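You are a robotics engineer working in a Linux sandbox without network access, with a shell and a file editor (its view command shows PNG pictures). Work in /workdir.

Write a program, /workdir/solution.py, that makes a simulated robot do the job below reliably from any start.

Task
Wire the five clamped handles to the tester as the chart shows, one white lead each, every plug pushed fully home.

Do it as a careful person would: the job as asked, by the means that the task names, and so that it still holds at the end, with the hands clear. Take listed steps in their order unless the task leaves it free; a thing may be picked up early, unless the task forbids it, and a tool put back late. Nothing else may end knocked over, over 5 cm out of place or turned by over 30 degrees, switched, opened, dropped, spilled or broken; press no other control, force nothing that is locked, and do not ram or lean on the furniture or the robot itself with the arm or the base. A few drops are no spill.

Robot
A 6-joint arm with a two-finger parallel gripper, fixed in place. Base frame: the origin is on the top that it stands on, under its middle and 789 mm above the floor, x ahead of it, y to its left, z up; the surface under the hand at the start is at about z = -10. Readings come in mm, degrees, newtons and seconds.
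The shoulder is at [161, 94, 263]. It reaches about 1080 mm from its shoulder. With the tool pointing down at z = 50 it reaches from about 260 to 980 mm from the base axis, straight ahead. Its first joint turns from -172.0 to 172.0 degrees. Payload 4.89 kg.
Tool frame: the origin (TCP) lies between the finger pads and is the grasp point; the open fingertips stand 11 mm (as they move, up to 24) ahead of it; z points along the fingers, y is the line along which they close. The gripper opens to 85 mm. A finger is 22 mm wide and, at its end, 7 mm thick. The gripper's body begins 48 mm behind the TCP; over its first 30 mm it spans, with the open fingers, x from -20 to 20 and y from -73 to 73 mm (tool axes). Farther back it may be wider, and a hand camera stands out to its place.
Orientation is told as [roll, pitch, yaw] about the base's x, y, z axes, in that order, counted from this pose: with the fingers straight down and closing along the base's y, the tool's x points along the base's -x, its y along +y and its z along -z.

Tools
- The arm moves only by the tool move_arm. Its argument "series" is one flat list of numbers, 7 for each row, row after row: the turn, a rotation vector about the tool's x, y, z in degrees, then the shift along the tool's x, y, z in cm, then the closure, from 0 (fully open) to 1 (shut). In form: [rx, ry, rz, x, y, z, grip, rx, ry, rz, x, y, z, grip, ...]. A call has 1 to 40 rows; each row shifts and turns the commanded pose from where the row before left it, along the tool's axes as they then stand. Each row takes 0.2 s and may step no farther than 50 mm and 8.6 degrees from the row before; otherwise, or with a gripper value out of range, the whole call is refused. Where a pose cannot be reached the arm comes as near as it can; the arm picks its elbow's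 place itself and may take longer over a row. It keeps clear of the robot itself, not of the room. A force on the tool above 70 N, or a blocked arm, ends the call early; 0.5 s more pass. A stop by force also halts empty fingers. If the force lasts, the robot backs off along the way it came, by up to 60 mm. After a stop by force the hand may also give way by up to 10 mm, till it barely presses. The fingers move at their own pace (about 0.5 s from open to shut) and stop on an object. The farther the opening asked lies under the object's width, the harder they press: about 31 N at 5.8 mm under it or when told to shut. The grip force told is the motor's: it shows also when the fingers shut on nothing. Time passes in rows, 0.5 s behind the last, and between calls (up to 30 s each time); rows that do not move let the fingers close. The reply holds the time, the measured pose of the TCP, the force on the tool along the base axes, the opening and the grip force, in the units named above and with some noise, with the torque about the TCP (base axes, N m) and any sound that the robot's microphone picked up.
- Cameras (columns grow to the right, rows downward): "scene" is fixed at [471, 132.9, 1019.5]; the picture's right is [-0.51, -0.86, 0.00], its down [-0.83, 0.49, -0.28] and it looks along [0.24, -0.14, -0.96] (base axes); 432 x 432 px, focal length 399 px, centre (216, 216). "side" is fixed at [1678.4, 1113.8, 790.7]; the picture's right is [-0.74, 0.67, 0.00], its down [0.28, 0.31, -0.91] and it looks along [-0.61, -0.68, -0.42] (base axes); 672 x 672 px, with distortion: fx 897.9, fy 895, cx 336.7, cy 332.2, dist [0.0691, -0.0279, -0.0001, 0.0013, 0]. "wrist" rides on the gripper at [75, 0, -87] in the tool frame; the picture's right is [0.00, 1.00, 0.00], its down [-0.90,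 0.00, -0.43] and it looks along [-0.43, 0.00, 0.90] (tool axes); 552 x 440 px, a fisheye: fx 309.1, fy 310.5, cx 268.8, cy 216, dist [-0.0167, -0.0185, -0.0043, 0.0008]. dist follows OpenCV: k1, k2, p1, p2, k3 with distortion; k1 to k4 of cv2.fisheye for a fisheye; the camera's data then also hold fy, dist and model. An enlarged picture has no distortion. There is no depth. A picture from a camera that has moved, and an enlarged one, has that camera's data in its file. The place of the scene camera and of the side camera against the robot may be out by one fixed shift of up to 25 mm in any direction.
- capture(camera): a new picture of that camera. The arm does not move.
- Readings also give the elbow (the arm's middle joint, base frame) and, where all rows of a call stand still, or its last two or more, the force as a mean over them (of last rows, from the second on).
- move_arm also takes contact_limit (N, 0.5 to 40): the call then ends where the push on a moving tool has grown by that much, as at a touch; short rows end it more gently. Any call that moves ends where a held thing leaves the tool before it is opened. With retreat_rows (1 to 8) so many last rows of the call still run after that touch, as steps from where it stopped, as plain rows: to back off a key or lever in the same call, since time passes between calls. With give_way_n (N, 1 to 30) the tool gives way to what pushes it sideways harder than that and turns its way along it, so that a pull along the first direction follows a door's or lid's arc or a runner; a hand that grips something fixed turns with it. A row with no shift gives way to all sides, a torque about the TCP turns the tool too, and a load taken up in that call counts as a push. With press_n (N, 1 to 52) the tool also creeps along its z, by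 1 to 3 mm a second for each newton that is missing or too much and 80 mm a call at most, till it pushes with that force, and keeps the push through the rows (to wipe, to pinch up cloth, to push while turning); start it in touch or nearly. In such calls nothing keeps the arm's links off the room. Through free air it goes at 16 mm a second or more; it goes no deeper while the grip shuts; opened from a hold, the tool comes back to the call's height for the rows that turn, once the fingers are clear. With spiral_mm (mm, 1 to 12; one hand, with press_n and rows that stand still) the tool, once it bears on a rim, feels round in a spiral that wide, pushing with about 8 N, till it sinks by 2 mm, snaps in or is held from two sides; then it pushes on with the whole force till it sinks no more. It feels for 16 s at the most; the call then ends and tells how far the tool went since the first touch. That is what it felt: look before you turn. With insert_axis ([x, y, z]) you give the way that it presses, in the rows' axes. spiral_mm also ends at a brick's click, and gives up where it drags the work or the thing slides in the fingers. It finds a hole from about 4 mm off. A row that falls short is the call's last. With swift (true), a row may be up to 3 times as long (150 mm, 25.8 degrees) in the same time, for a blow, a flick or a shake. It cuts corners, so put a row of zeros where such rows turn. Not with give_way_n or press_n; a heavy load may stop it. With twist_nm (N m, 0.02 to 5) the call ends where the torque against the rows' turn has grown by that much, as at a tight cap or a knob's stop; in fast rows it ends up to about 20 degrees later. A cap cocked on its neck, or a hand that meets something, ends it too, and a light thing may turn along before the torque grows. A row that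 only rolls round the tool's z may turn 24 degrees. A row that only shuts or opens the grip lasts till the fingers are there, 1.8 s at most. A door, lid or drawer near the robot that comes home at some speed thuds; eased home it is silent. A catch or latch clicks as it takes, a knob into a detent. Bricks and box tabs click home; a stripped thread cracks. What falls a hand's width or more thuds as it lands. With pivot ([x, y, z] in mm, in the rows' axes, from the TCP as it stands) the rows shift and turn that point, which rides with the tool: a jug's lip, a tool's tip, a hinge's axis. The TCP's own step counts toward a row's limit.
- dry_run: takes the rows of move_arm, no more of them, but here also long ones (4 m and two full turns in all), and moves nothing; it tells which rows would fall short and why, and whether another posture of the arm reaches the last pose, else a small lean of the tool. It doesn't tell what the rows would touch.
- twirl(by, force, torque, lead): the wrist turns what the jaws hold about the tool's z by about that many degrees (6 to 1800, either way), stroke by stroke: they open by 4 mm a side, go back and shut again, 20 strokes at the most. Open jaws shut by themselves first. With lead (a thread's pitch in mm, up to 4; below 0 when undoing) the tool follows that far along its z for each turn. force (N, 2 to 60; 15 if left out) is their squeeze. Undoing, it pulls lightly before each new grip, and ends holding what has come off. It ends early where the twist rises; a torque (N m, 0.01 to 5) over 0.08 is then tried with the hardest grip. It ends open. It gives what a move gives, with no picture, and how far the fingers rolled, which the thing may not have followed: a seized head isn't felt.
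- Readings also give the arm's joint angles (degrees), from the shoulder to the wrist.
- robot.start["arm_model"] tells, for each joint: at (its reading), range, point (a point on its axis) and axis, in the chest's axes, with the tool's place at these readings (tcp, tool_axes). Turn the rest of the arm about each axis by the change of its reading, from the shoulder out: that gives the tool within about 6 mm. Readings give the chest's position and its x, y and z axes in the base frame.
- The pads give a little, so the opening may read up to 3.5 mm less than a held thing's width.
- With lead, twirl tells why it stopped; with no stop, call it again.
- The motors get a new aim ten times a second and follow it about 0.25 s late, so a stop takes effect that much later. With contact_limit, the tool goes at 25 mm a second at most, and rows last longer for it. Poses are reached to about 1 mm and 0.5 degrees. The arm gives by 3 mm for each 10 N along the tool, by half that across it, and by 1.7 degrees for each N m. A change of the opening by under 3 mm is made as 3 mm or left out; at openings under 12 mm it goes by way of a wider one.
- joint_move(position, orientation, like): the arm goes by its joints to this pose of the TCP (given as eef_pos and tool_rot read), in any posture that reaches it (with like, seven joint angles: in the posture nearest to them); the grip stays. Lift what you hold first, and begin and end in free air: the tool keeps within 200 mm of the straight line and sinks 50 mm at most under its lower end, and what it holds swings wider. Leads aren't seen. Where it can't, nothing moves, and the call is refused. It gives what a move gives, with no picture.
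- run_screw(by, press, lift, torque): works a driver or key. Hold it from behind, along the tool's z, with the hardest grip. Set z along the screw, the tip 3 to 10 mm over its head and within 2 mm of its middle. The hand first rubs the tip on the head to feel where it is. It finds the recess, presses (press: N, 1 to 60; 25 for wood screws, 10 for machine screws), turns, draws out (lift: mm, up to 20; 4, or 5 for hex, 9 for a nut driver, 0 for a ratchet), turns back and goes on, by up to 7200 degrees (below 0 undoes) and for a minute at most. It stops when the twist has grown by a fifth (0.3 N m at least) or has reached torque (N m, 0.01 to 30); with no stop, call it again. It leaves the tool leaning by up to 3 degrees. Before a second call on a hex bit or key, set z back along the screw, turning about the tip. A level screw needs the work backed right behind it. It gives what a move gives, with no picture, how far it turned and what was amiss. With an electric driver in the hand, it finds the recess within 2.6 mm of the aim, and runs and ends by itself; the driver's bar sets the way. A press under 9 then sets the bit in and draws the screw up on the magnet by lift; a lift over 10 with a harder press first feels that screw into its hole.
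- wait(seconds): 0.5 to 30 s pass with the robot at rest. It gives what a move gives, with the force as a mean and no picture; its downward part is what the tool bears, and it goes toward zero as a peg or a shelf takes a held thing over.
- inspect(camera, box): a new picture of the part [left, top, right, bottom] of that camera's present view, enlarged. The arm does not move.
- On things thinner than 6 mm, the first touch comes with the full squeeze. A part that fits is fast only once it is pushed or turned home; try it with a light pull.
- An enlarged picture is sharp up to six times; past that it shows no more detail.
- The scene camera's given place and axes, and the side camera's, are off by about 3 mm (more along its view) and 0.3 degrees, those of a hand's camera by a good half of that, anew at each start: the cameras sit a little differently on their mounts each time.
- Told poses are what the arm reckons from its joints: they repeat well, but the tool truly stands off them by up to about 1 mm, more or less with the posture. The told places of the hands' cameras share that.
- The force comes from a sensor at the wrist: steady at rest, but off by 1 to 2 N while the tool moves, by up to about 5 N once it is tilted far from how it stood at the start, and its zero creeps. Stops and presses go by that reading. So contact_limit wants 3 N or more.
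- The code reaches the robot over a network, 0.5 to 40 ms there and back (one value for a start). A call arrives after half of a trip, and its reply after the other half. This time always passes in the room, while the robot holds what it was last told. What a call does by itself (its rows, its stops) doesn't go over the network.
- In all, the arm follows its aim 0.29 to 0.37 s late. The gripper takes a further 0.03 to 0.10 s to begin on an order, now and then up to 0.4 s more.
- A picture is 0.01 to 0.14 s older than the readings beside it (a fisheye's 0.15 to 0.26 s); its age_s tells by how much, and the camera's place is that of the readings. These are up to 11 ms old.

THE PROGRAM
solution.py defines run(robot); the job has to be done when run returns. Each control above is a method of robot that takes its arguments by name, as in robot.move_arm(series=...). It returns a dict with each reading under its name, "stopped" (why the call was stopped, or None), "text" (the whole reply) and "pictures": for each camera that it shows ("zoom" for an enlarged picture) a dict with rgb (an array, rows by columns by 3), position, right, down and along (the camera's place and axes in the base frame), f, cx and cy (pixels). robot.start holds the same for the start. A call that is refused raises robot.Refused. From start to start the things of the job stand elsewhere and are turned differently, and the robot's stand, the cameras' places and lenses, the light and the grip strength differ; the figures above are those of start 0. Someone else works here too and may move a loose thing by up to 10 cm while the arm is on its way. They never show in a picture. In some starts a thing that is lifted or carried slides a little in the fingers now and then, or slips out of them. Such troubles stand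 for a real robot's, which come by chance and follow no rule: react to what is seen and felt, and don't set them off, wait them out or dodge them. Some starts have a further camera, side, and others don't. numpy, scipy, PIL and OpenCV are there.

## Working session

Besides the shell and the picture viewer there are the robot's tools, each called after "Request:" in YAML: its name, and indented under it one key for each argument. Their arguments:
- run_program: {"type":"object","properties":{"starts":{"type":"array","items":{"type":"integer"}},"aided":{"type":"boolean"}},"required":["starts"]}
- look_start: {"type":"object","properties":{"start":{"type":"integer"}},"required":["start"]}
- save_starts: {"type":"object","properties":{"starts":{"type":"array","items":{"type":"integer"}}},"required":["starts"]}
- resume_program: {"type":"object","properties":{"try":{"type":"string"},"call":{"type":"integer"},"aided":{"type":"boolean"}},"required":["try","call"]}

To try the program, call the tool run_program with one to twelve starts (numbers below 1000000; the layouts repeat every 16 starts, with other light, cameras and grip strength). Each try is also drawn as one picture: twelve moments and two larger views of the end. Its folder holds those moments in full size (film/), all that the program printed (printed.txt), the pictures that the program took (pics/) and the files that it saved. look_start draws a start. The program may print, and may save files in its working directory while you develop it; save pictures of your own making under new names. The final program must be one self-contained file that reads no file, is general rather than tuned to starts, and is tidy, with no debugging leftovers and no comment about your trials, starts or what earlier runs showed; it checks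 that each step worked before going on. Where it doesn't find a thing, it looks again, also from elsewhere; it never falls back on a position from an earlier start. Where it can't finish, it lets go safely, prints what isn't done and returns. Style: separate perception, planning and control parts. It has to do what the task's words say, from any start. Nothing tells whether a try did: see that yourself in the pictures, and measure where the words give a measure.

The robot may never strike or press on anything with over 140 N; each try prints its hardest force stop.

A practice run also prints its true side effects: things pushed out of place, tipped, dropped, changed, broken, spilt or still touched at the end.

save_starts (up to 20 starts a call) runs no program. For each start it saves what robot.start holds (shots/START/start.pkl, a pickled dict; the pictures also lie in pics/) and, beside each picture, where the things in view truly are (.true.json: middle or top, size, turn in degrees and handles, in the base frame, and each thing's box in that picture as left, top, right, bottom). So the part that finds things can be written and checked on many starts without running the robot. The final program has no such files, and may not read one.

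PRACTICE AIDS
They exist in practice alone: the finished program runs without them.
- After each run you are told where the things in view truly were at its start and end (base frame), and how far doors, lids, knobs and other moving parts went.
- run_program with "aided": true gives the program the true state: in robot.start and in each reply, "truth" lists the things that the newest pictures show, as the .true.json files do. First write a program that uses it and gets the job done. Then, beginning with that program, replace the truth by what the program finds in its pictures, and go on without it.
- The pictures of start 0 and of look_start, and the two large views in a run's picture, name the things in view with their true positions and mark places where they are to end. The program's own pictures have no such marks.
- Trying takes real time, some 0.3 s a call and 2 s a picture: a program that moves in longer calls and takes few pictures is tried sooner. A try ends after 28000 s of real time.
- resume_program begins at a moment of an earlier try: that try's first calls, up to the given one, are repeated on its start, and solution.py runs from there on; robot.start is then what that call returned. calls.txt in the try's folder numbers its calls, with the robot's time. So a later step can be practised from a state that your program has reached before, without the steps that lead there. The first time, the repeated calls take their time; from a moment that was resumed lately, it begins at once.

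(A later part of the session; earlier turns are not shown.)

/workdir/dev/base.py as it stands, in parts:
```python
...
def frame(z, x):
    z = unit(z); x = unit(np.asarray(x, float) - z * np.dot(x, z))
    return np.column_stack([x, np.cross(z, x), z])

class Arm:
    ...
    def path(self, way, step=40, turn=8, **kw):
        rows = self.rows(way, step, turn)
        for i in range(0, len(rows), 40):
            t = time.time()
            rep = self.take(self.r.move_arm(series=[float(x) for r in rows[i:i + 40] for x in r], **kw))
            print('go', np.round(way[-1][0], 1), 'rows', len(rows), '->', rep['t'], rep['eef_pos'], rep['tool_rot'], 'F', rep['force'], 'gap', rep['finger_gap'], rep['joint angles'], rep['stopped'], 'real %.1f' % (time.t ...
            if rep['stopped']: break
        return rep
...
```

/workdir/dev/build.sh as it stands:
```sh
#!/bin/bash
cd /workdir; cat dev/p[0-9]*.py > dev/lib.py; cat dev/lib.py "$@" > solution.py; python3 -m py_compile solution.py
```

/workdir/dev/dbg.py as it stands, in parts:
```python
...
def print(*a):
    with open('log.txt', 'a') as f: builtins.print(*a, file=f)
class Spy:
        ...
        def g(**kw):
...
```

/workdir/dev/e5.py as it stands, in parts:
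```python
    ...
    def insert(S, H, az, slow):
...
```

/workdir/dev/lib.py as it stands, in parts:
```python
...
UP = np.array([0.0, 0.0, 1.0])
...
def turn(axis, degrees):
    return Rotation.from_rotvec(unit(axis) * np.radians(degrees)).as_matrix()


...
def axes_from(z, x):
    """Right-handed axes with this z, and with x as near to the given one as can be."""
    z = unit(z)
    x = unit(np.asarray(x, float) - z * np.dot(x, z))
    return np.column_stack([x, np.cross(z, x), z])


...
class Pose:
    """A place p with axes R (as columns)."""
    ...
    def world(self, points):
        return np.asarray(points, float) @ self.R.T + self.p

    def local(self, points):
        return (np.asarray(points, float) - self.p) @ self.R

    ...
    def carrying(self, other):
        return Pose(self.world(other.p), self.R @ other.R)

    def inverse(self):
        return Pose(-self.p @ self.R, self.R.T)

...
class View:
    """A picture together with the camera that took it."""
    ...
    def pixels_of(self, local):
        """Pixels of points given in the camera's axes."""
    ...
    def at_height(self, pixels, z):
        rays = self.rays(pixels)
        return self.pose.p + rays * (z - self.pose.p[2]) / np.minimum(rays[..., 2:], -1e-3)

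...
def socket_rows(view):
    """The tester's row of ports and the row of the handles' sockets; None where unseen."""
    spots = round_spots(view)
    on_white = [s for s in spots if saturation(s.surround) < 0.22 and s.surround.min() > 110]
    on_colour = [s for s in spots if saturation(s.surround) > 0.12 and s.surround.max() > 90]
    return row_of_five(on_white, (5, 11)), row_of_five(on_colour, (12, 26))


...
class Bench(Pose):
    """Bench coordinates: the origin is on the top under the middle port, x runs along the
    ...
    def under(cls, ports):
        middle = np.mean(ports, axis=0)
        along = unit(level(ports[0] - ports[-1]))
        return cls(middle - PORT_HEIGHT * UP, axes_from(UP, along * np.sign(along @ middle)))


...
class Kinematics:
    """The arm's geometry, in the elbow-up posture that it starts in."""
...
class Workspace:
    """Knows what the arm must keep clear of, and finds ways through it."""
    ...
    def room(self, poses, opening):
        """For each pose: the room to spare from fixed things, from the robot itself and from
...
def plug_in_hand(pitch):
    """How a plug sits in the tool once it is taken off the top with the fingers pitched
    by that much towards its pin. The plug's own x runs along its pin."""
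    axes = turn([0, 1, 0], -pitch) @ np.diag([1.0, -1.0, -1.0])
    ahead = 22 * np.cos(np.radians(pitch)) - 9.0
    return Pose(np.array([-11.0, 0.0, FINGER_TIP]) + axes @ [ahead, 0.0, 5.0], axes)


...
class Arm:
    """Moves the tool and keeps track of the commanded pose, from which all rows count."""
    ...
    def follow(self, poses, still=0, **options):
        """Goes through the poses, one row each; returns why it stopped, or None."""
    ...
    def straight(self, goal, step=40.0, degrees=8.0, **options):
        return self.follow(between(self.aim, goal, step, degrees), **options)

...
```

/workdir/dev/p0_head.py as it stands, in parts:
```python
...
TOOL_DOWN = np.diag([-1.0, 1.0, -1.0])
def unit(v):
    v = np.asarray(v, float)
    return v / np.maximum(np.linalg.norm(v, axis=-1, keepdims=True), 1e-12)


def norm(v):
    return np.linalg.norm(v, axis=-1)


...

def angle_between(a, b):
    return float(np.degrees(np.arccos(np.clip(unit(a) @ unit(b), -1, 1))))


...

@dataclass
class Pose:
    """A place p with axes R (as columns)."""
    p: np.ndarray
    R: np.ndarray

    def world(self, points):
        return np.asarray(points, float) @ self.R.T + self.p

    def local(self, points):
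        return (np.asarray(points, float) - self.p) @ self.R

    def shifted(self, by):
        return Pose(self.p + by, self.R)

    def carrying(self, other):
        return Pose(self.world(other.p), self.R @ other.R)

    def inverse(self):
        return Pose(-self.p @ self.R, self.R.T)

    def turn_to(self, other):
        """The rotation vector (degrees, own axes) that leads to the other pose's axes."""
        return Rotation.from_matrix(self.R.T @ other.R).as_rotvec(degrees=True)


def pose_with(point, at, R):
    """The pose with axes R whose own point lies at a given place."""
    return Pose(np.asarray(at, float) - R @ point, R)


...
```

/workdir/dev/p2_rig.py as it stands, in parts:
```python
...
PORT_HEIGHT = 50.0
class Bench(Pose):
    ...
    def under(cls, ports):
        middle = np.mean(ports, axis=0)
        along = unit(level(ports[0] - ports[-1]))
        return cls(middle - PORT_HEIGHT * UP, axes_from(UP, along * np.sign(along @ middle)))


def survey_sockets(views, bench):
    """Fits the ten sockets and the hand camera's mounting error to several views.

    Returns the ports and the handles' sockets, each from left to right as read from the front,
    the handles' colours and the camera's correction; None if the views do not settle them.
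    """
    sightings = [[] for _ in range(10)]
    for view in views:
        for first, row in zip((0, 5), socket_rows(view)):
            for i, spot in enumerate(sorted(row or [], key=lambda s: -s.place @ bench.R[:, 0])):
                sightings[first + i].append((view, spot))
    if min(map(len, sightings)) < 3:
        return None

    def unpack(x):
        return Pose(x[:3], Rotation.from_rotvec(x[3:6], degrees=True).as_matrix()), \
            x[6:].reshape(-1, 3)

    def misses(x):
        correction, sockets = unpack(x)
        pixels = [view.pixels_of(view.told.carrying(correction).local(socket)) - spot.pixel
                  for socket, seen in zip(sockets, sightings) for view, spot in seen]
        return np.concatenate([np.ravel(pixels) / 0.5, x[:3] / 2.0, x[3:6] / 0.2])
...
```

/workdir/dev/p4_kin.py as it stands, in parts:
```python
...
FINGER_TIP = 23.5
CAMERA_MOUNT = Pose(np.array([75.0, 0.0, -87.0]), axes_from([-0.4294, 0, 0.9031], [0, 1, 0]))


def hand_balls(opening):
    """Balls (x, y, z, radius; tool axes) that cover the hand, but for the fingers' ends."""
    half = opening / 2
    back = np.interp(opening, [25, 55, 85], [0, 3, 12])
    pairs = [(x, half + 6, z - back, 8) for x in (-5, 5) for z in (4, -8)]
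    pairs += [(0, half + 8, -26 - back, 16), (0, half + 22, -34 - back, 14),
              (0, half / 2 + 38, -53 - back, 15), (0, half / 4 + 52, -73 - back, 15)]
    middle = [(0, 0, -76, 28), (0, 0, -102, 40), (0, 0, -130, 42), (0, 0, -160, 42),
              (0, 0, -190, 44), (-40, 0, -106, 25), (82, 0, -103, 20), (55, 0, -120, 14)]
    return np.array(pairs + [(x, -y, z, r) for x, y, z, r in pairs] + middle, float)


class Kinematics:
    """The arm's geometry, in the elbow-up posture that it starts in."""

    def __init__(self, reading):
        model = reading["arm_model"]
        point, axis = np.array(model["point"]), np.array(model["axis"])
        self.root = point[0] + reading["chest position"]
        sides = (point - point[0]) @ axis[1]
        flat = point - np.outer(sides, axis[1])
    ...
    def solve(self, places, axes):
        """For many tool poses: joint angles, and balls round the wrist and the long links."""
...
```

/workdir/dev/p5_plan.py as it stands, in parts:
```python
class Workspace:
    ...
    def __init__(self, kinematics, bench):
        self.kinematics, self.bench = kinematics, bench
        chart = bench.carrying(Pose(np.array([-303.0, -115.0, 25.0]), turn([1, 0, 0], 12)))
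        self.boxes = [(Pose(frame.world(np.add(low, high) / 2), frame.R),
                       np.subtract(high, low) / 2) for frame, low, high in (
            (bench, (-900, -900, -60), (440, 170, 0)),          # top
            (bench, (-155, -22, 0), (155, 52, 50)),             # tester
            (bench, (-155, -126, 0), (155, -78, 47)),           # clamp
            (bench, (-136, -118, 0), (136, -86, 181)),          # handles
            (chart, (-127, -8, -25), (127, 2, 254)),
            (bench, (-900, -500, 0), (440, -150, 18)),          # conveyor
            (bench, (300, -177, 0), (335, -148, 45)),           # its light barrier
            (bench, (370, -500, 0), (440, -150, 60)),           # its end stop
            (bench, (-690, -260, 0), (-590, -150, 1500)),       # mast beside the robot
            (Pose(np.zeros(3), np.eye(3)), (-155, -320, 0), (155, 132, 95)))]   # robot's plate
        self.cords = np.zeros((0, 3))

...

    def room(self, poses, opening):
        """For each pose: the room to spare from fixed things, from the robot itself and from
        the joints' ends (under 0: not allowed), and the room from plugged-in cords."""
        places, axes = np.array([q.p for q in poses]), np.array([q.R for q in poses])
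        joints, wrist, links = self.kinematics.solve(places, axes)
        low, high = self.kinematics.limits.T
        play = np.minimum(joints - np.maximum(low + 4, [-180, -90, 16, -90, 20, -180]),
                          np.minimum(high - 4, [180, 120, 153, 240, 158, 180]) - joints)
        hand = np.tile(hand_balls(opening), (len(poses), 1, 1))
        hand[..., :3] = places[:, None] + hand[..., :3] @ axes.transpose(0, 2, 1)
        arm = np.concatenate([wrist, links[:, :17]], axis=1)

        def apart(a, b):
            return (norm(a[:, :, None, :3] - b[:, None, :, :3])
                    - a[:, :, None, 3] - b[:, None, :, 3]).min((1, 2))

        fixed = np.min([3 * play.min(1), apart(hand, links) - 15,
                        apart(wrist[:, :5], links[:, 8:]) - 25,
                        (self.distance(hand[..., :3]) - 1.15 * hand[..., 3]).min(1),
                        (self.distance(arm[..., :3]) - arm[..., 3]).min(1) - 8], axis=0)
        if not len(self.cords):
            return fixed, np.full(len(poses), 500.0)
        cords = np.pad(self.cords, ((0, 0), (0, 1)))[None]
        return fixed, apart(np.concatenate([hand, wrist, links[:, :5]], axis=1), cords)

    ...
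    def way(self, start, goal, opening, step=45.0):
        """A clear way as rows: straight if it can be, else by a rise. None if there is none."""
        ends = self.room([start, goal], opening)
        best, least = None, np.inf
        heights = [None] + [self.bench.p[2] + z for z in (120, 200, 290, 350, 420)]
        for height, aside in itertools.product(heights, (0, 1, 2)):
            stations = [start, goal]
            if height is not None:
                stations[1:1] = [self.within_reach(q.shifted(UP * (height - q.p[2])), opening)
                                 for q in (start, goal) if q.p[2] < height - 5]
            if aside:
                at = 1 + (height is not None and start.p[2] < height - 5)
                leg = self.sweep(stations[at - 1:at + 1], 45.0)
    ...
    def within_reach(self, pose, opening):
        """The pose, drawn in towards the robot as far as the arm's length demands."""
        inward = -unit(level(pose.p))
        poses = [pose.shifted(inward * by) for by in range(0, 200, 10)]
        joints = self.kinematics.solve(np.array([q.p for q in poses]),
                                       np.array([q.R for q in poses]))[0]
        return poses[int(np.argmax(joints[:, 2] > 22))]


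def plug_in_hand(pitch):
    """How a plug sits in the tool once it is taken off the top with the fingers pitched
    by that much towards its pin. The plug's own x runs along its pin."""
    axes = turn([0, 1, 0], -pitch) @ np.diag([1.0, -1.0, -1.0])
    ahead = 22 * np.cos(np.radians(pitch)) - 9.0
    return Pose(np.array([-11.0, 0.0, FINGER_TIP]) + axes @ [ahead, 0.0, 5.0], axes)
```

View /workdir/v/a.png

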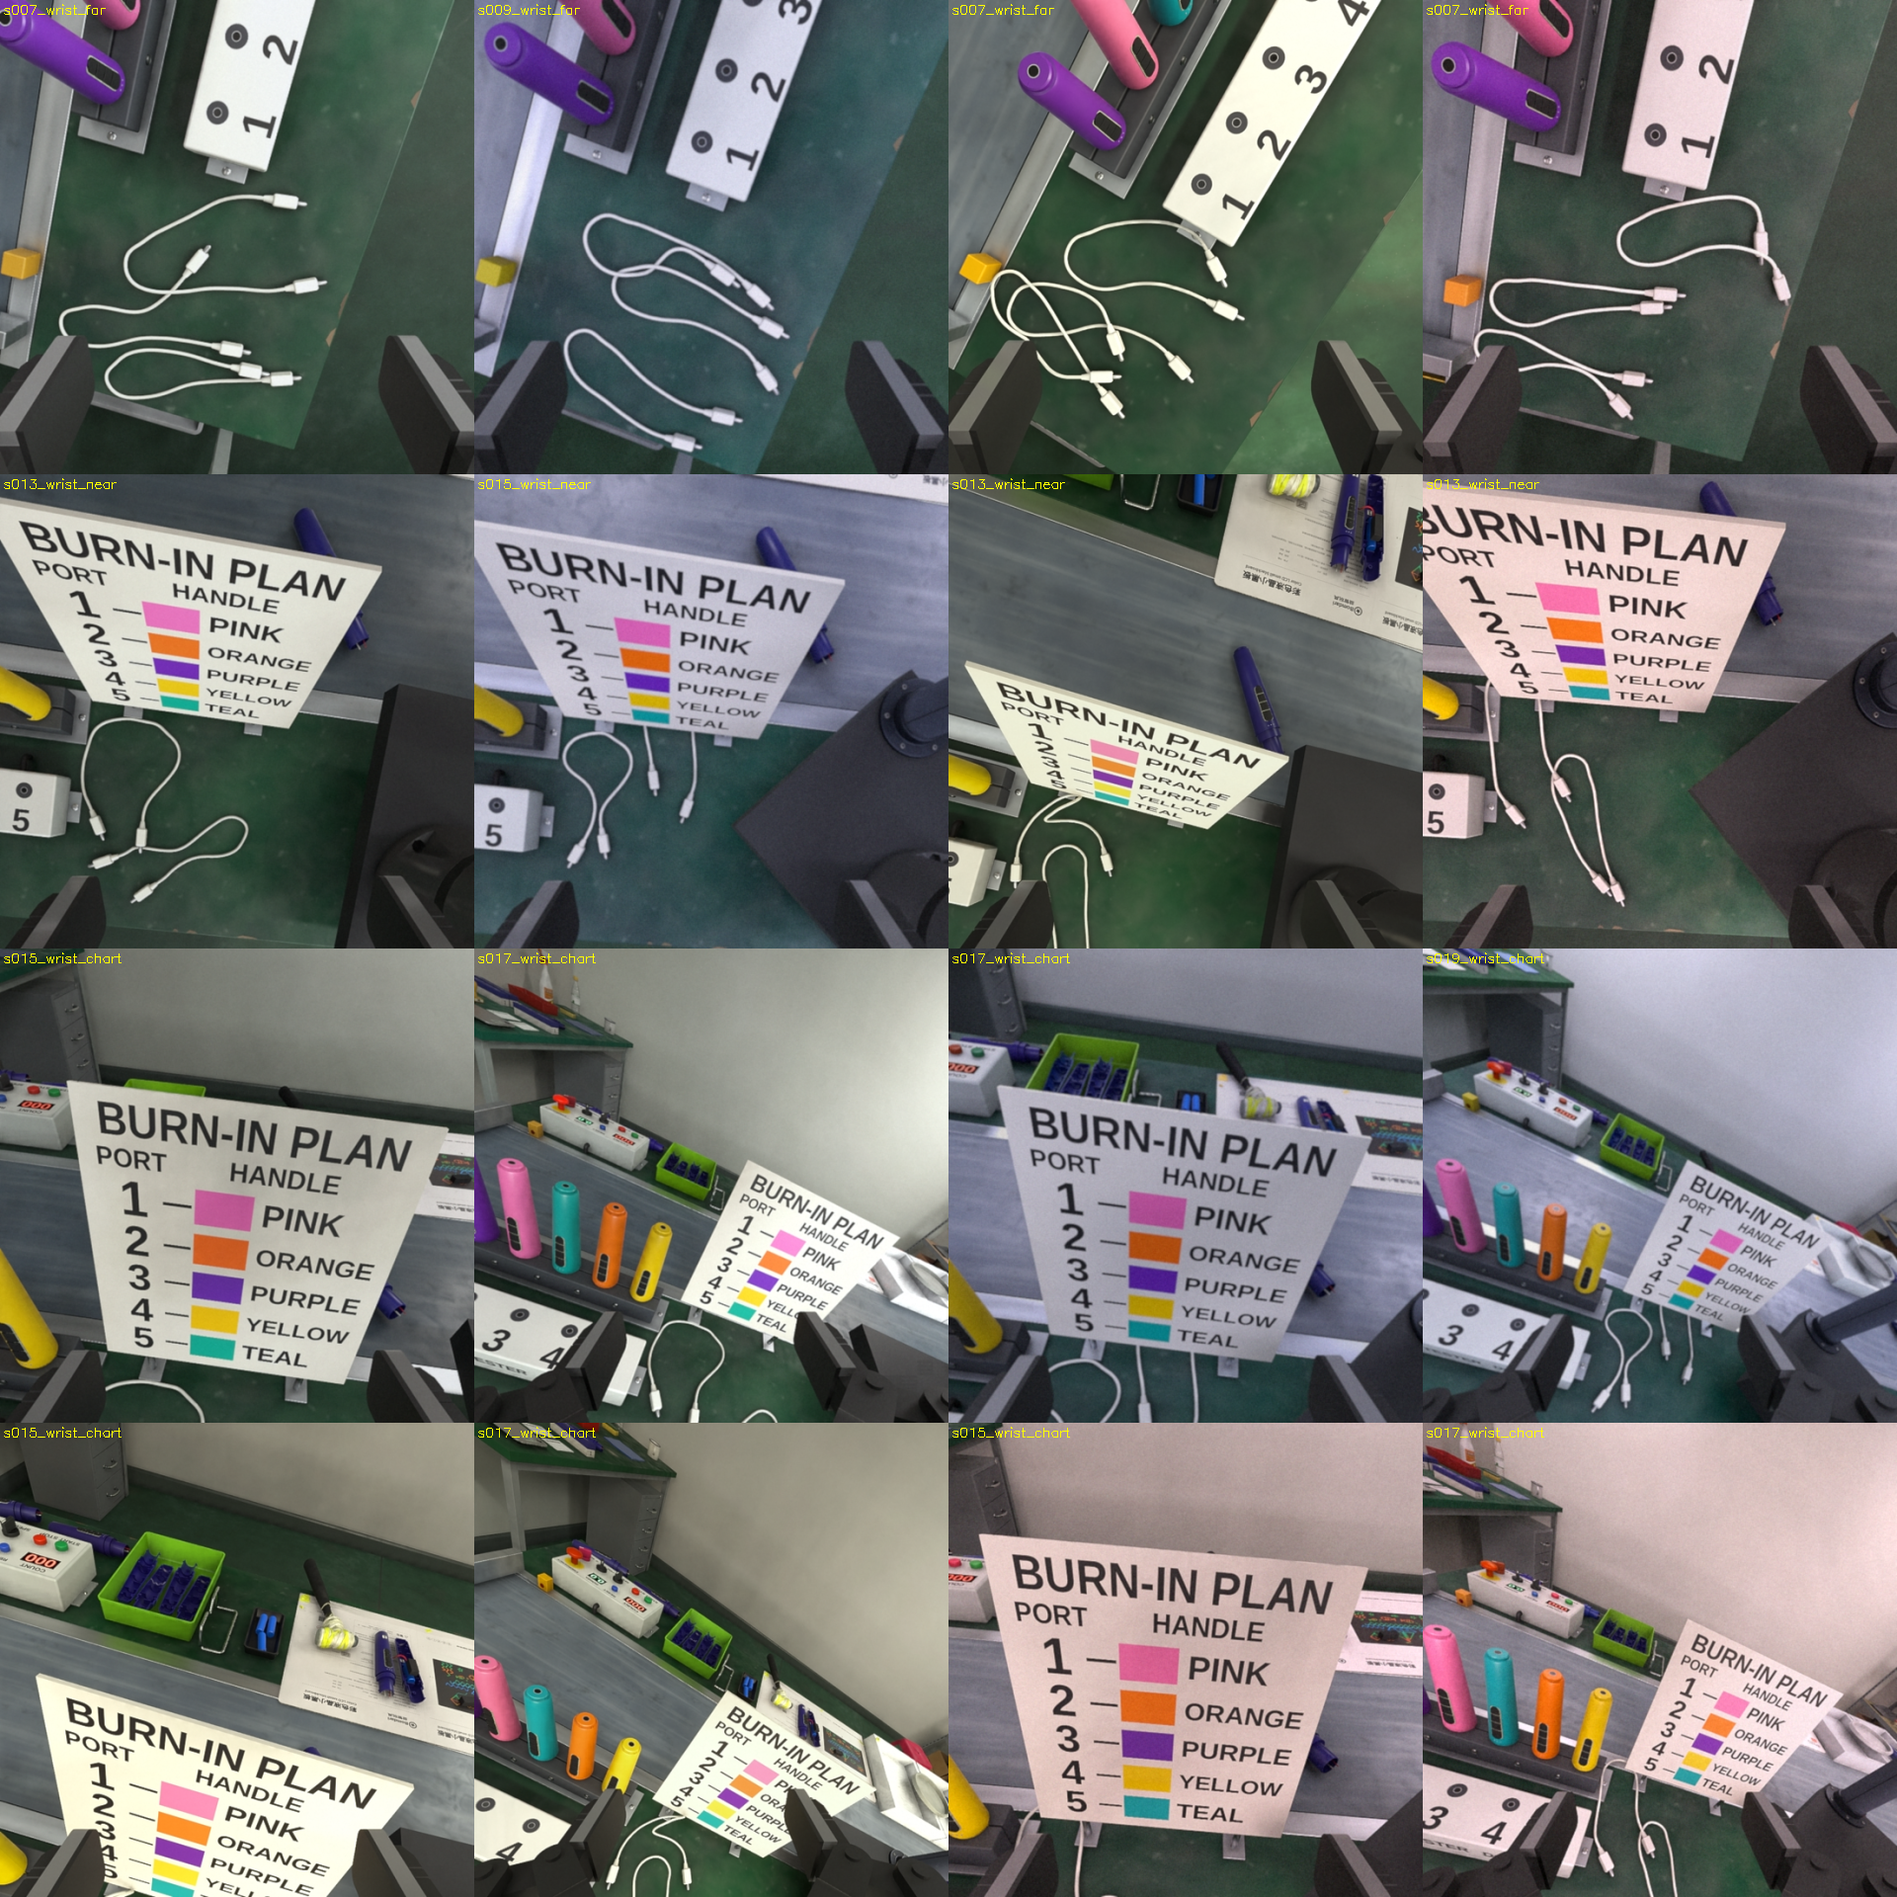

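```bash
cd /workdir && dev/build.sh && cat > dev/benches.py <<'EOF'
import sys, pickle, json, glob; sys.path.insert(0,'/workdir/dev')
from lib import *
np.set_printoptions(precision=1, suppress=True, linewidth=200)
def load(k): return pickle.load(open(f'/workdir/shots/{k}/start.pkl','rb'))
if __name__=='__main__':
    out={}
    for k in range(16):
        s=load(k); v=View(s['pictures']['scene']); row=socket_rows(v)[0]
        if k==0: print(s['arm_model']['range']); kin=Kinematics(s); print(vars(kin)); print([x for x in s]); print({a:b for a,b in s['pictures']['wrist'].items() if a!='rgb'})
        if row is None: print(k,'none',s['eef_pos'], v.pose.p); continue
        B=Bench.under(v.at_height([r.pixel for r in row],40)); out[k]=(B.p,B.R)
        print(k,s['eef_pos'],s['tool_rot'],'tool in bench',B.local(s['eef_pos']),'cam',B.local(v.pose.p),'base',B.local([0,0,0]),v.size,v.focal, list(s['pictures']), round(s['pictures']['wrist']['f']), s['pictures']['wrist'].get('model'))
    pickle.dump(out,open('/workdir/dev/benches.pkl','wb'))
EOF
python3 dev/benches.py; cat runs/008_start0/calls.txt | tail -3; python3 - <<'EOF'
import pickle
p=pickle.load(open('/workdir/runs/004_start1/s019_wrist_chart.pkl','rb')); print({k:(v if k!='rgb' else v.shape) for k,v in p.items() if k!='truth'})
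EOF
```

```text
[[-170.0, 170.0], [-95.0, 112.0], [0.0, 0.0], [2.0, 164.0], [-66.0, 273.0], [-170.0, 170.0], [-175.0, 175.0]]
{'root': array([ 60. ,  -0.1, 263. ]), 'upper_side': np.float64(137.98668), 'fore_side': np.float64(7.0236399999999986), 'wrist_side': np.float64(134.06958), 'upper': np.float64(425.05487266041587), 'fore': np.float64(392.0490526233477), 'neck': np.float64(99.95181000000001), 'hand': np.float64(241.99295000000004), 'limits': array([[-170.,  170.],
       [ -95.,  112.],
       [   2.,  164.],
       [ -66.,  273.],
       [-170.,  170.],
       [-175.,  175.]])}
['stopped', 'text', 't', 'eef_pos', 'tool_rot', 'force', 'moment', 'finger_gap', 'grip_force', 'joint angles', 'elbow', 'chest position', 'chest axes', 'pictures', 'arm_model']
{'position': array([ 389.2, -239.9,  400. ]), 'right': array([-0.,  1.,  0.]), 'down': array([ 0.9, -0. ,  0.4]), 'along': array([ 0.4,  0. , -0.9]), 'f': 309.1, 'cx': 268.8, 'cy': 216.0, 'fy': 310.5, 'dist': array([-0., -0., -0.,  0.]), 'model': 'fisheye', 'age_s': 0.208}
0 [464.5, -240.5, 312.5] [0.1, 0.0, 0.1] tool in bench [-218.1 -226.6  322.5] cam [-186.5  145.5 1029.5] base [-665.4   44.6   10. ] [432 432] [398.7 398.7] ['scene', 'wrist', 'side'] 309 fisheye
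1 none [443.2, -456.3, 262.1] [ 741.6 -101.2 1331.1]
2 [424.9, 428.4, 316.4] [0.2, 0.1, -0.2] tool in bench [-286.2  415.3  326.4] cam [  29.5  358.3 1082.3] base [-686.8  -36.    10. ] [432 432] [408. 408.] ['scene', 'wrist', 'side'] 309 fisheye
3 [392.3, -249.7, 291.9] [0.1, 0.0, 0.0] tool in bench [-189.1  115.1  301.9] cam [ 275.1  478.6 1340.5] base [-647.7   38.3   10. ] [432 432] [593.5 593.5] ['scene', 'wrist', 'side'] 309 fisheye
4 [362.8, -322.4, 265.7] [0.0, 0.1, 0.0] tool in bench [-322.9 -259.5  275.7] cam [ 148.2 -261.  1020.5] base [-676.2   73.2   10. ] [432 432] [354.9 354.9] ['scene', 'wrist', 'side'] 309 fisheye
5 [465.8, -126.1, 284.5] [0.0, 0.0, 0.1] tool in bench [-202.2  -67.5  294.5] cam [ 134.4  316.5 1026.5] base [-675.6   26.3   10. ] [432 432] [406. 406.] ['scene', 'wrist', 'side'] 309 fisheye
6 [271.2, -543.6, 276.2] [0.0, 0.0, 0.0] tool in bench [ -71.6 -159.6  286.2] cam [ -47.6  268.1 1037. ] base [-652.4   18.7   10. ] [432 432] [348.6 348.6] ['scene', 'wrist', 'side'] 309 fisheye
7 [610.1, -149.4, 335.8] [-0.1, 0.0, 0.1] tool in bench [ -63.  -187.8  345.8] cam [ -48.3  449.2 1335.4] base [-667.1  -15.7   10. ] [432 432] [494.2 494.2] ['scene', 'wrist', 'side'] 309 fisheye
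8 [431.1, -393.3, 310.6] [0.0, 0.0, 0.0] tool in bench [-72.8 106.3 320.6] cam [ 312.  -142.8 1358.1] base [-652.    35.4   10. ] [432 432] [548.6 548.6] ['scene', 'wrist', 'side'] 309 fisheye
9 [363.7, 399.1, 311.0] [0.0, 0.0, 0.0] tool in bench [-308.5  349.3  321. ] cam [ -21.2  340.4 1069.2] base [-683.   -39.7   10. ] [432 432] [377.5 377.5] ['scene', 'wrist', 'side'] 309 fisheye
10 [348.8, -329.9, 327.1] [0.0, 0.1, 0.1] tool in bench [-291.3 -270.5  337.1] cam [-117.6  288.2 1027.7] base [-662.4   34.2   10. ] [432 432] [340.3 340.3] ['scene', 'wrist', 'side'] 309 fisheye
11 [554.7, -146.8, 251.5] [0.0, 0.0, 0.0] tool in bench [-118.2  275.9  261.5] cam [  54.2  -87.1 1075.4] base [-640.2   37.5   10. ] [432 432] [355.6 355.6] ['scene', 'wrist', 'side'] 309 fisheye
12 [379.8, -371.7, 303.3] [-0.1, 0.0, 0.1] tool in bench [-115.2   20.9  313.3] cam [  78.1 -160.4 1025.3] base [-646.4   36.9   10. ] [432 432] [344. 344.] ['scene', 'wrist', 'side'] 309 fisheye
13 [544.2, -71.3, 325.8] [0.0, 0.0, 0.1] tool in bench [-99.2  57.5 335.8] cam [  37.  -128.9 1046.6] base [-648.    63.5   10. ] [432 432] [351.7 351.7] ['scene', 'wrist', 'side'] 309 fisheye
14 [502.3, -318.7, 327.4] [0.0, -0.1, -0.1] tool in bench [-65.7 195.6 337.4] cam [ 140.6  -53.4 1047.6] base [-640.9   44.1   10. ] [432 432] [358.6 358.6] ['scene', 'wrist', 'side'] 309 fisheye
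15 [436.0, 236.4, 348.4] [0.0, 0.0, -0.1] tool in bench [-248.5  324.3  358.4] cam [ -41.7  160.4 1085.3] base [-652.9   37.2   10. ] [432 432] [352.1 352.1] ['scene', 'wrist', 'side'] 309 fisheye
207 240.4 s move_arm
208 240.4 s inspect
209 242.5 s move_arm
{'position': array([ 423.7, -311.2,  395.5]), 'right': array([-0.73  ,  0.5616,  0.3896]), 'down': array([ 0.3103,  0.7801, -0.5433]), 'along': array([-0.609 , -0.2757, -0.7437]), 'f': 279.4, 'cx': 273.0, 'cy': 382.5, 'age_s': 0.237, 'rgb': (552, 552, 3), 'kw': {'camera': 'wrist', 'box': [75, 0, 465, 300]}, 'reading': {'eef_pos': [365.5, -318.4, 295.9], 'tool_rot': [41.7, 54.1, 88.2], 'finger_gap': 85.1, 'joint angles': [-36.1, 11.0, 0.0, 115.8, 101.3, 151.0, -87.0], 't': 30.6}}
```

```bash
cd /workdir && cat > /tmp/t1.py <<'EOF'
import sys; sys.path.insert(0,'/workdir/dev')
from benches import *
Bs=pickle.load(open('/workdir/dev/benches.pkl','rb'))
H=plug_in_hand(45)
az=np.arange(-180,180,15)
print('        ',' '.join('%7d'%a for a in az))
for k in (4,9):
    B=Bench(*Bs[k]); W=Workspace(Kinematics(load(k)),B)
    W.cords=B.world([[u,v,z] for u in range(-120,121,30) for v,z in [(0,80),(0,110),(-10,150),(-20,190),(-40,230),(-70,255),(-100,240),(-102,210)]])
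    for u,v in [(-300,50),(-300,110),(-200,110),(-100,110),(0,110),(100,110),(180,110),(280,60)]:
        ps=[B.carrying(Pose(np.array([u,v,6.]),turn(UP,a))).carrying(H.inverse()) for a in az]
        f,c=W.room(ps,26)
        print('%4d %3d'%(u,v),' '.join('   .   ' if a<0 else '%3d/%3d'%(a,b) for a,b in zip(f,c)))
    for name,v,z in (('port',0,50),('hand',-102,181)):
        for u in (120,0,-60,-120):
            ps=[Pose(B.world([u,v,z+12.4]), axes_from(B.R @ turn(UP, a) @ [1, 0, 0], -UP)).carrying(H.inverse()) for a in az]
            f,c=W.room(ps,26)
            print('%s%4d'%(name,u),' '.join('   .   ' if a<0 else '%3d/%3d'%(a,b) for a,b in zip(f,c)))
    print()
EOF
python3 /tmp/t1.py
```

```text
            -180    -165    -150    -135    -120    -105     -90     -75     -60     -45     -30     -15       0      15      30      45      60      75      90     105     120     135     150     165
-300  50   5/ 21   9/ 61   9/ 80   9/ 95   9/112   9/133   9/156   5/172    .       .       .       .       .       .       .       .       .       .       .       .       .       .       .       .   
-300 110   9/ 54   9/ 62   9/ 89   9/123   9/156   9/179   9/196   9/204   2/209    .       .       .       .       .       .       .       .       .      1/116    .       .       .      9/ -8   9/ 35
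-200 110   1/ -5   9/ 18   9/ 51   9/ 79   9/105   9/131   9/136   9/141   9/146   9/145    .       .       .       .       .       .      9/ 55    .       .       .       .       .       .       .   
-100 110   1/ -7   9/ 16   9/ 52   9/ 79   9/ 97   9/106   9/114   9/117   9/113   9/107   9/ 94    .       .       .       .       .       .       .       .       .       .       .       .       .   
   0 110   1/ -7   9/ 16   9/ 51   9/ 79   9/ 98   9/107   9/108   9/ 94   9/ 82   9/ 77   9/ 80    .      0/ 40    .       .       .       .       .       .       .       .       .       .       .   
 100 110    .       .      9/ 71   9/ 85   9/ 98   9/108   9/108   9/ 95   9/ 75   9/ 45   9/ 12    .       .       .       .       .       .       .       .       .       .       .       .       .   
 180 110    .       .       .       .       .      9/111   9/109   9/ 96   9/ 76   9/ 45   9/  9    .       .       .       .       .       .       .       .       .       .       .       .       .   
 280  60    .       .       .       .       .       .      7/ 83   9/ 53   9/ 32   9/  4   9/-24    .       .       .       .       .       .       .       .       .       .       .       .       .   
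port 120    .       .       .       .       .       .       .       .       .       .       .       .       .       .       .     12/ 15  12/ 15  12/ 15  12/  9  12/  3  12/ -3  12/-29    .       .   
port   0    .       .       .       .       .       .       .       .       .       .       .       .      4/-29  12/ -6  12/ -3  12/ -2  12/  0  12/  3  12/  9  12/  3  12/  0  12/ -2  12/ -3  12/ -6
port -60   3/ -6    .       .       .       .       .       .       .       .       .       .       .      6/-29  12/ -6  12/ -3  12/ -2  12/  0  12/  3  12/  9  12/  3  12/  0  12/ -2  12/ -3  12/  2
port-120  12/ 15  12/ 15    .       .       .       .       .       .       .       .       .       .      9/-29  12/ -6  12/ -3  12/ -2  12/  0  12/  3  12/  9  12/ 15  12/ 15  12/ 15  11/ 15   1/ 15
hand 120    .       .     12/ -3  12/ -2  12/  0  12/  3  12/  9  13/ 15    .       .       .       .       .       .       .     15/ -4  14/ -2  13/  0  12/  5  12/  0  12/ -6  12/ -5   3/-18    .   
hand   0    .      6/ -5  12/ -3  12/ -2  12/  0  12/  3  12/  9  12/  3  12/  0   1/ -2    .       .     12/ -1  12/-12  12/-18  12/ -5  12/ -6  12/  0  12/  5  12/  0  12/ -6  12/ -5  11/-18    .   
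hand -60    .       .       .       .     12/  0  12/  3  12/  9  12/  3  12/  0    .       .       .     12/ -6  12/-12  12/-18  12/ -5  12/ -6  12/  0  12/  5  12/  0  12/ -2  12/ -5  12/-18   1/ -9
hand-120    .       .       .       .       .       .       .      6/  3  12/  0    .       .      2/ -5  12/ -6  12/-12  12/-18  12/ -5  12/ -6  12/  0  12/  5  13/  0  14/ -2  15/ -4  14/  8   8/ 15

-300  50   5/ 21   9/ 26   9/ 41   9/ 69   9/106   9/133   9/156   9/172   9/180   3/186    .       .       .       .       .       .       .       .       .       .       .       .       .       .   
-300 110   9/ 19   9/ 27   9/ 57   9/ 94   9/126   9/159   9/189   9/204   9/209   9/214    .       .       .       .       .       .       .       .       .       .       .       .       .      9/ 35
-200 110   1/-15   9/  9   9/ 42   9/ 74   9/ 93   9/112   9/132   9/141   9/146   9/145   9/140    .       .       .       .       .       .       .       .       .       .       .       .       .   
-100 110   1/-15   9/  9   9/ 43   9/ 74   9/ 93   9/102   9/101   9/102   9/108   9/107   9/ 94   9/ 77    .       .       .       .       .       .       .       .       .       .       .       .   
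   0 110   1/-16   9/  9   9/ 44   9/ 74   9/ 94   9/103   9/101   9/ 89   9/ 65   9/ 52   9/ 51   9/ 59    .       .       .       .       .       .       .       .       .       .       .       .   
 100 110    .       .       .       .      9/ 96   9/103   9/102   9/ 89   9/ 66   9/ 37   9/  1   9/-22    .       .       .       .       .       .       .       .       .       .       .       .   
 180 110    .       .       .       .       .       .      9/102   9/ 90   9/ 66   9/ 38   9/  1   9/-27    .       .       .       .       .       .       .       .       .       .       .       .   
 280  60    .       .       .       .       .       .       .      9/ 53   9/ 22   9/ -4   9/-27    .       .       .       .       .       .       .       .       .       .       .       .       .   
port 120    .       .       .       .       .       .       .       .       .       .       .       .       .       .       .      9/ 15  12/ 15  12/ 15  12/  9  12/  3  12/-12  10/-40    .       .   
port   0    .       .       .       .       .       .       .       .       .       .       .       .       .     12/ -6  12/ -3  12/ -2  12/  0  12/  3  12/  9  12/  3  12/  0  12/ -2  12/ -3    .   
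port -60    .       .       .       .       .       .       .       .       .       .       .       .       .     12/ -6  12/ -3  12/ -2  12/  0  12/  3  12/  9  12/  3  12/  0  12/ -2  12/ -3    .   
port-120    .       .       .       .       .       .       .       .       .       .       .       .       .     12/ -6  12/ -3  12/ -2  12/  0  12/  3  12/  9  12/ 15  12/ 15  12/ 15  12/ 15    .   
hand 120    .       .      7/ -3  12/ -2  12/  0  12/  3  12/  9  13/ 15  14/ 15    .       .       .       .       .       .     14/ -4  14/ -2  13/  0  12/  5  12/  0  12/ -6  12/ -5   0/-18    .   
hand   0    .       .     12/ -3  12/ -2  12/  0  12/  3  12/  9  12/  3  12/  0  12/ -2    .       .      2/ -1  12/-12  12/-18  12/ -5  12/ -6  12/  0  12/  5  12/  0  12/ -6  12/ -5    .       .   
hand -60    .       .       .       .     12/  0  12/  3  12/  9  12/  3  12/  0  12/ -2    .       .      4/ -6  12/-12  12/-18  12/ -5  12/ -6  12/  0  12/  5  12/  0  12/ -2  12/ -5    .       .   
hand-120    .       .       .       .       .       .       .      6/  3  12/  0   8/ -2    .       .      7/ -6  12/-12  12/-18  12/ -5  12/ -6  12/  0  12/  5  13/  0  14/ -2  15/ -4    .       .   
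```

```bash
cd /workdir && python3 - <<'EOF'
import re
p='dev/p0_head.py'; s=open(p).read()
s=s.replace('''def pose_with(point, at, R):''','''@dataclass
class Box:
    """A box between two corners, given in a frame."""
    frame: Pose
    low: tuple
    high: tuple

    def distance(self, points):
        local = self.frame.local(points)
        over = np.maximum(self.low - local, local - self.high)
        return norm(np.maximum(over, 0)) + np.minimum(over.max(-1), 0)

    def hides(self, eye, points, margin=0.0):
        """Whether it cuts the lines of sight from the eye to the points."""
        start = self.frame.local(eye)
        sight = self.frame.local(points) - start + 1e-9
        cuts = (self.low - start - margin) / sight, (self.high - start + margin) / sight
        enter, leave = np.minimum(*cuts).max(-1), np.maximum(*cuts).min(-1)
        return np.maximum(enter, 0) < np.minimum(leave, 1)


def pose_with(point, at, R):''')
s=s.replace('''def angle_between(a, b):''','''def heading(degrees):
    """Level unit vectors, turned from x about z."""
    angle = np.radians(degrees)
    return np.stack([np.cos(angle), np.sin(angle), 0 * angle], axis=-1)


def angle_between(a, b):''')
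open(p,'w').write(s)
p='dev/p2_rig.py'; s=open(p).read()
s=s.replace('''        return cls(middle - PORT_HEIGHT * UP, axes_from(UP, along * np.sign(along @ middle)))
''','''        return cls(middle - PORT_HEIGHT * UP, axes_from(UP, along * np.sign(along @ middle)))

    def chart(self):
        """The chart's frame: the middle of its lower edge, with y out of its face."""
        return self.carrying(Pose(np.array([-303.0, -115.0, 25.0]), turn([1, 0, 0], 12)))

    def fixtures(self):
        """What is fixed round the tester."""
        base = Pose(np.zeros(3), np.eye(3))
        return [Box(self, (-900, -900, -60), (440, 170, 0)),         # top
                Box(self, (-155, -22, 0), (155, 52, 50)),            # tester
                Box(self, (-173, -4, 0), (173, 34, 4)),              # its flanges
                Box(self, (-155, -126, 0), (155, -78, 47)),          # clamp
                Box(self, (-173, -134, 0), (173, -70, 4)),           # its flanges
                Box(self, (-136, -118, 0), (136, -86, 181)),         # handles
                Box(self.chart(), (-127, -8, -25), (127, 2, 254)),
                Box(self, (-232, -150, 0), (-200, -88, 4)),          # the chart's feet
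                Box(self, (-406, -150, 0), (-374, -88, 4)),
                Box(self, (-900, -500, 0), (440, -150, 18)),         # conveyor
                Box(self, (300, -177, 0), (335, -148, 45)),          # its light barrier
                Box(self, (370, -500, 0), (440, -150, 60)),          # its end stop
                Box(self, (-690, -260, 0), (-590, -150, 1500)),      # mast beside the robot
                Box(base, (-155, -320, 50), (155, 132, 95)),         # robot's plate
                Box(base, (-110, -110, 0), (110, 110, 50))]          # and its foot
''')
open(p,'w').write(s)
p='dev/p4_kin.py'; s=open(p).read()
s=s.replace('''class Kinematics:''','''def hand_screens(tool, opening):
    """Boxes round what the hand's camera sees of the hand itself."""
    half = opening / 2
    parts = [((-12, half, -20), (12, half + 8, FINGER_TIP)),
             ((-20, half, -80), (20, half + 20, -12)), ((-20, 0, -80), (20, 73, -30))]
    return [Box(tool, low, high) for low, high in parts] + [
        Box(tool, (low[0], -high[1], low[2]), (high[0], -low[1], high[2])) for low, high in parts]


def looking(eye, target, down):
    """The tool's pose that aims its camera from the eye at the target."""
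    along = unit(target - eye)
    return Pose(eye, axes_from(along, np.cross(down, along))).carrying(CAMERA_MOUNT.inverse())


class Kinematics:''')
open(p,'w').write(s)
p='dev/p5_plan.py'; s=open(p).read()
a=s.index("        chart = bench.carrying"); b=s.index("    def room(")
s=s[:a]+'''        self.fixtures = bench.fixtures()
        self.cords = np.zeros((0, 3))

    def distance(self, points):
        """How far points are from the fixed things."""
        return np.min([box.distance(points) for box in self.fixtures], axis=0)

'''+s[b:]
s=s.replace('''        best, least = None, np.inf
        heights =''','''        if ends[0][1] < 0:
            return None
        best, least = None, np.inf
        heights =''')
s=s.replace('''        return poses[int(np.argmax(joints[:, 2] > 22))]
''','''        return poses[int(np.argmax(joints[:, 2] > 22))]

    def viewpoints(self, points, distance, opening, start, used=()):
        """Tool poses that show the points from above, the best first: those that hide few of
        them, need little turning from the start and differ from the used poses."""
        target = points.mean(0)
        sight = turn([0, 1, 0], -CLEAR_SIGHT)[:, 2]
        poses, costs = [], []
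        for tilt, side in [(0, 0), *itertools.product((12, 24, 36), range(0, 360, 45))]:
            lean = turn(self.bench.R @ heading(side), tilt)
            for yaw in range(0, 360, 30):
                axes = lean @ turn(UP, yaw) @ self.bench.R @ TOOL_DOWN @ turn([0, 1, 0], CLEAR_SIGHT)
                poses.append(pose_with(CAMERA_MOUNT.p + distance * sight, target, axes))
                costs.append((tilt / 12) ** 2)
        fixed, cords = self.room(poses, opening)
        ranked = []
        for pose, cost, spare in zip(poses, costs, np.minimum(fixed, cords - 15)):
            if spare < 12:
                continue
            camera = pose.carrying(CAMERA_MOUNT)
            local = camera.local(points)
            hidden = np.any([box.hides(camera.p, points)
                             for box in self.fixtures + hand_screens(pose, opening)], axis=0)
            hidden |= np.any(np.abs(local[:, :2]) > local[:, 2:] * [1.0, 0.72], axis=1)
            alike = sum(max(0, 1 - norm(camera.p - old.world(CAMERA_MOUNT.p)) / (0.4 * distance))
                        for old in used)
            ranked.append((cost + 60 * hidden.mean() + 20 * alike + norm(start.turn_to(pose)) / 60,
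                           len(ranked), pose))
        return [pose for *_, pose in sorted(ranked)]
''')
open(p,'w').write(s)
p='dev/p4_kin.py'; s=open(p).read()
s=s.replace('''

def hand_balls''','''CLEAR_SIGHT = 7.0       # the middle of the camera's free view leans so far towards the fingers


def hand_balls''',1).replace("[0, 1, 0]))\nCLEAR","[0, 1, 0]))\nCLEAR")
open(p,'w').write(s)
EOF
sed -n 1,12p dev/p4_kin.py
cat > dev/e7.py <<'EOF'
def patch(bench, area, count=9):
    (u0, v0), (u1, v1) = area
    return bench.world([[u, v, 6] for u in np.linspace(u0, u1, count) for v in np.linspace(v0, v1, count)])
def run(robot):
    robot = Spy(robot); a = Arm(robot); kin = Kinematics(robot.start); lens = View(robot.start['pictures']['wrist'])
    a.straight(Pose(np.array([*a.aim.p[:2], 400.]), a.aim.R))
    v = View(robot.start['pictures']['scene']); row = socket_rows(v)[0]; home = a.aim
    for swing in (35, -25):
        if row: break
        T = turn(UP, swing); a.straight(Pose(T @ home.p, T @ home.R), still=1)
        v = View(robot.capture(camera='scene')['pictures']['scene']); row = socket_rows(v)[0]
    B = Bench.under(v.at_height([s.pixel for s in row], 40)); W = Workspace(kin, B)
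    def go(g, step=45, **kw):
        t = time.process_time(); rows = W.way(a.aim, g, a.gap, step); print('way', len(rows), W.room([g], a.gap), time.process_time() - t); return a.follow(rows, **kw)
    views = []
    for eye, tgt, down in [([-50, -50, 480], [60, -50, 0], [1, 0, 0]), ([0, 130, 420], [0, 0, 60], [0, 1, 0]), ([130, -50, 450], [-40, -20, 0], [-1, 1, 0]), ([0, -200, 480], [0, 40, 0], [0, 1, 0])]:
        go(looking(B.world(eye), B.world(tgt), B.R @ down), still=2); robot.tag = '_rig'
        views.append(View(robot.inspect(camera='wrist', box=[125, 10, 415, 300])['pictures']['zoom']))
    ports, handles, cols, corr = survey_sockets(views, B); B = Bench.under(ports); W = Workspace(kin, B); print(B, B.local(ports), B.local(handles), cols)
    pickle.dump((ports, handles, cols, (corr.p, corr.R)), open('survey.pkl', 'wb'))
    a.closure = 1 - 26 / 85
    def shoot(points):
        px = lens.pixels_of(a.pose.carrying(CAMERA_MOUNT).local(points))
        lo = np.clip(px.min(0) - 3, 0, lens.size).astype(int); hi = np.clip(px.max(0) + 4, 0, lens.size).astype(int)
        robot.inspect(camera='wrist', box=[int(x) for x in (*lo, *hi)])
    for tag, area, dist in (('far', ((130, -150), (445, 175)), 430), ('strip', ((-380, 40), (220, 175)), 400), ('near', ((-480, -115), (-140, 175)), 430)):
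        t = time.process_time(); g = W.viewpoints(patch(B, area), dist, 26, a.aim)[0]; print(tag, B.local(g.world(CAMERA_MOUNT.p)), time.process_time() - t)
        go(g, still=2); robot.tag = '_' + tag
        shoot(patch(B, area))
        if tag == 'near':
            robot.tag = '_chart'; shoot(B.chart().world([[x, 0, z] for x in (-127, 127) for z in (0, 254)]))
        if tag == 'far':
            for q in (((130, -150), (290, 15)), ((290, -150), (445, 15)), ((130, 15), (290, 175)), ((290, 15), (445, 175))):
                robot.tag = '_tile'; shoot(patch(B, q))
EOF
dev/build.sh dev/dbg.py dev/e7.py; cat > /tmp/t2.py <<'EOF'
import sys,time; sys.path.insert(0,'/workdir/dev')
from benches import *
exec(open('/workdir/dev/e7.py').read())
Bs=pickle.load(open('/workdir/dev/benches.pkl','rb'))
for k in (0,4,9,11):
    B=Bench(*Bs[k]); W=Workspace(Kinematics(load(k)),B); cur=looking(B.world([0, -200, 480]), B.world([0, 40, 0]), B.R@[0, 1, 0])
    for tag, area, dist in (('far', ((130, -150), (445, 175)), 430), ('strip', ((-380, 40), (220, 175)), 400), ('near', ((-480, -115), (-140, 175)), 430)):
        t=time.time(); g=W.viewpoints(patch(B, area), dist, 26, cur); t1=time.time(); rows=W.way(cur,g[0],26); cur=g[0]
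        print(k,tag,len(g),B.local(cur.world(CAMERA_MOUNT.p)),B.local(cur.p),W.kinematics.solve(cur.p[None],cur.R[None])[0],len(rows),t1-t,time.time()-t1)
EOF
python3 /tmp/t2.py
```

```text
# ======================================================================================
# Planning
# ======================================================================================

FINGER_TIP = 23.5
CAMERA_MOUNT = Pose(np.array([75.0, 0.0, -87.0]), axes_from([-0.4294, 0, 0.9031], [0, 1, 0]))
CLEAR_SIGHT = 7.0       # the middle of the camera's free view leans so far towards the fingers


def hand_balls(opening):
    """Balls (x, y, z, radius; tool axes) that cover the hand, but for the fingers' ends."""
    half = opening / 2
0 far 111 [112.6  12.5 398.8] [ 93.1  12.5 285.6] [[-12.4  21.  104.3 155.3  81.7 165.9]] 35 0.09591341018676758 0.07919073104858398
0 strip 258 [-80.  107.5 406. ] [-80.  171.3 310.5] [[  6.7   9.1 102.  110.8  97.  -87.1]] 34 0.16560745239257812 0.07553339004516602
0 near 201 [-246.8   93.2  426.6] [-261.5  142.3  323.8] [[  8.7 -10.9 118.6  97.7 104.7 -84.5]] 5 0.13341450691223145 0.023811817169189453
4 far 103 [112.6  12.5 398.8] [ 93.1  12.5 285.6] [[-17.3  22.4 102.1 154.1  80.4 163.6]] 34 0.08181357383728027 0.06792092323303223
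4 strip 257 [-80.  107.5 406. ] [-80.  171.3 310.5] [[  1.2   9.4 101.8 111.2  97.  -90.5]] 35 0.15906286239624023 0.07696700096130371
4 near 204 [-246.8   93.2  426.6] [-261.5  142.3  323.8] [[  1.9 -11.1 119.   99.2 105.4 -89.1]] 5 0.14040684700012207 0.02676248550415039
9 far 98 [224.3 -50.7 426.6] [237.6  26.5 342.6] [[ -3.5  50.1  36.8  95.1  87.8 -94.4]] 7 0.08153676986694336 0.025420188903808594
9 strip 252 [-80.  107.5 406. ] [-80.  171.3 310.5] [[ 12.6  14.9  94.5 108.1  96.9 -78.9]] 8 0.16605830192565918 0.036620378494262695
9 near 188 [-246.8   93.2  426.6] [-261.5  142.3  323.8] [[ 16.9  -3.  111.1  95.6 102.6 -73.8]] 5 0.12890028953552246 0.025146007537841797
11 far 116 [112.6  12.5 398.8] [ 93.1  12.5 285.6] [[-59.5  19.9 105.9 155.2  79.8 162.6]] 34 0.09433650970458984 0.07175064086914062
11 strip 258 [-80.  107.5 406. ] [-80.  171.3 310.5] [[-40.4   6.4 105.3 111.8  97.  -91. ]] 35 0.1729426383972168 0.07663202285766602
11 near 202 [-246.8   93.2  426.6] [-261.5  142.3  323.8] [[-39.8 -14.6 121.7  98.6 105.5 -89.8]] 5 0.14092111587524414 0.025316953659057617
```

```bash
cd /workdir && sed -i "s/('far', ((130, -150), (445, 175)), 430)/('far', ((130, -150), (445, 175)), 400)/" dev/e7.py && dev/build.sh dev/dbg.py dev/e7.py
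```

```text
(no output)
```

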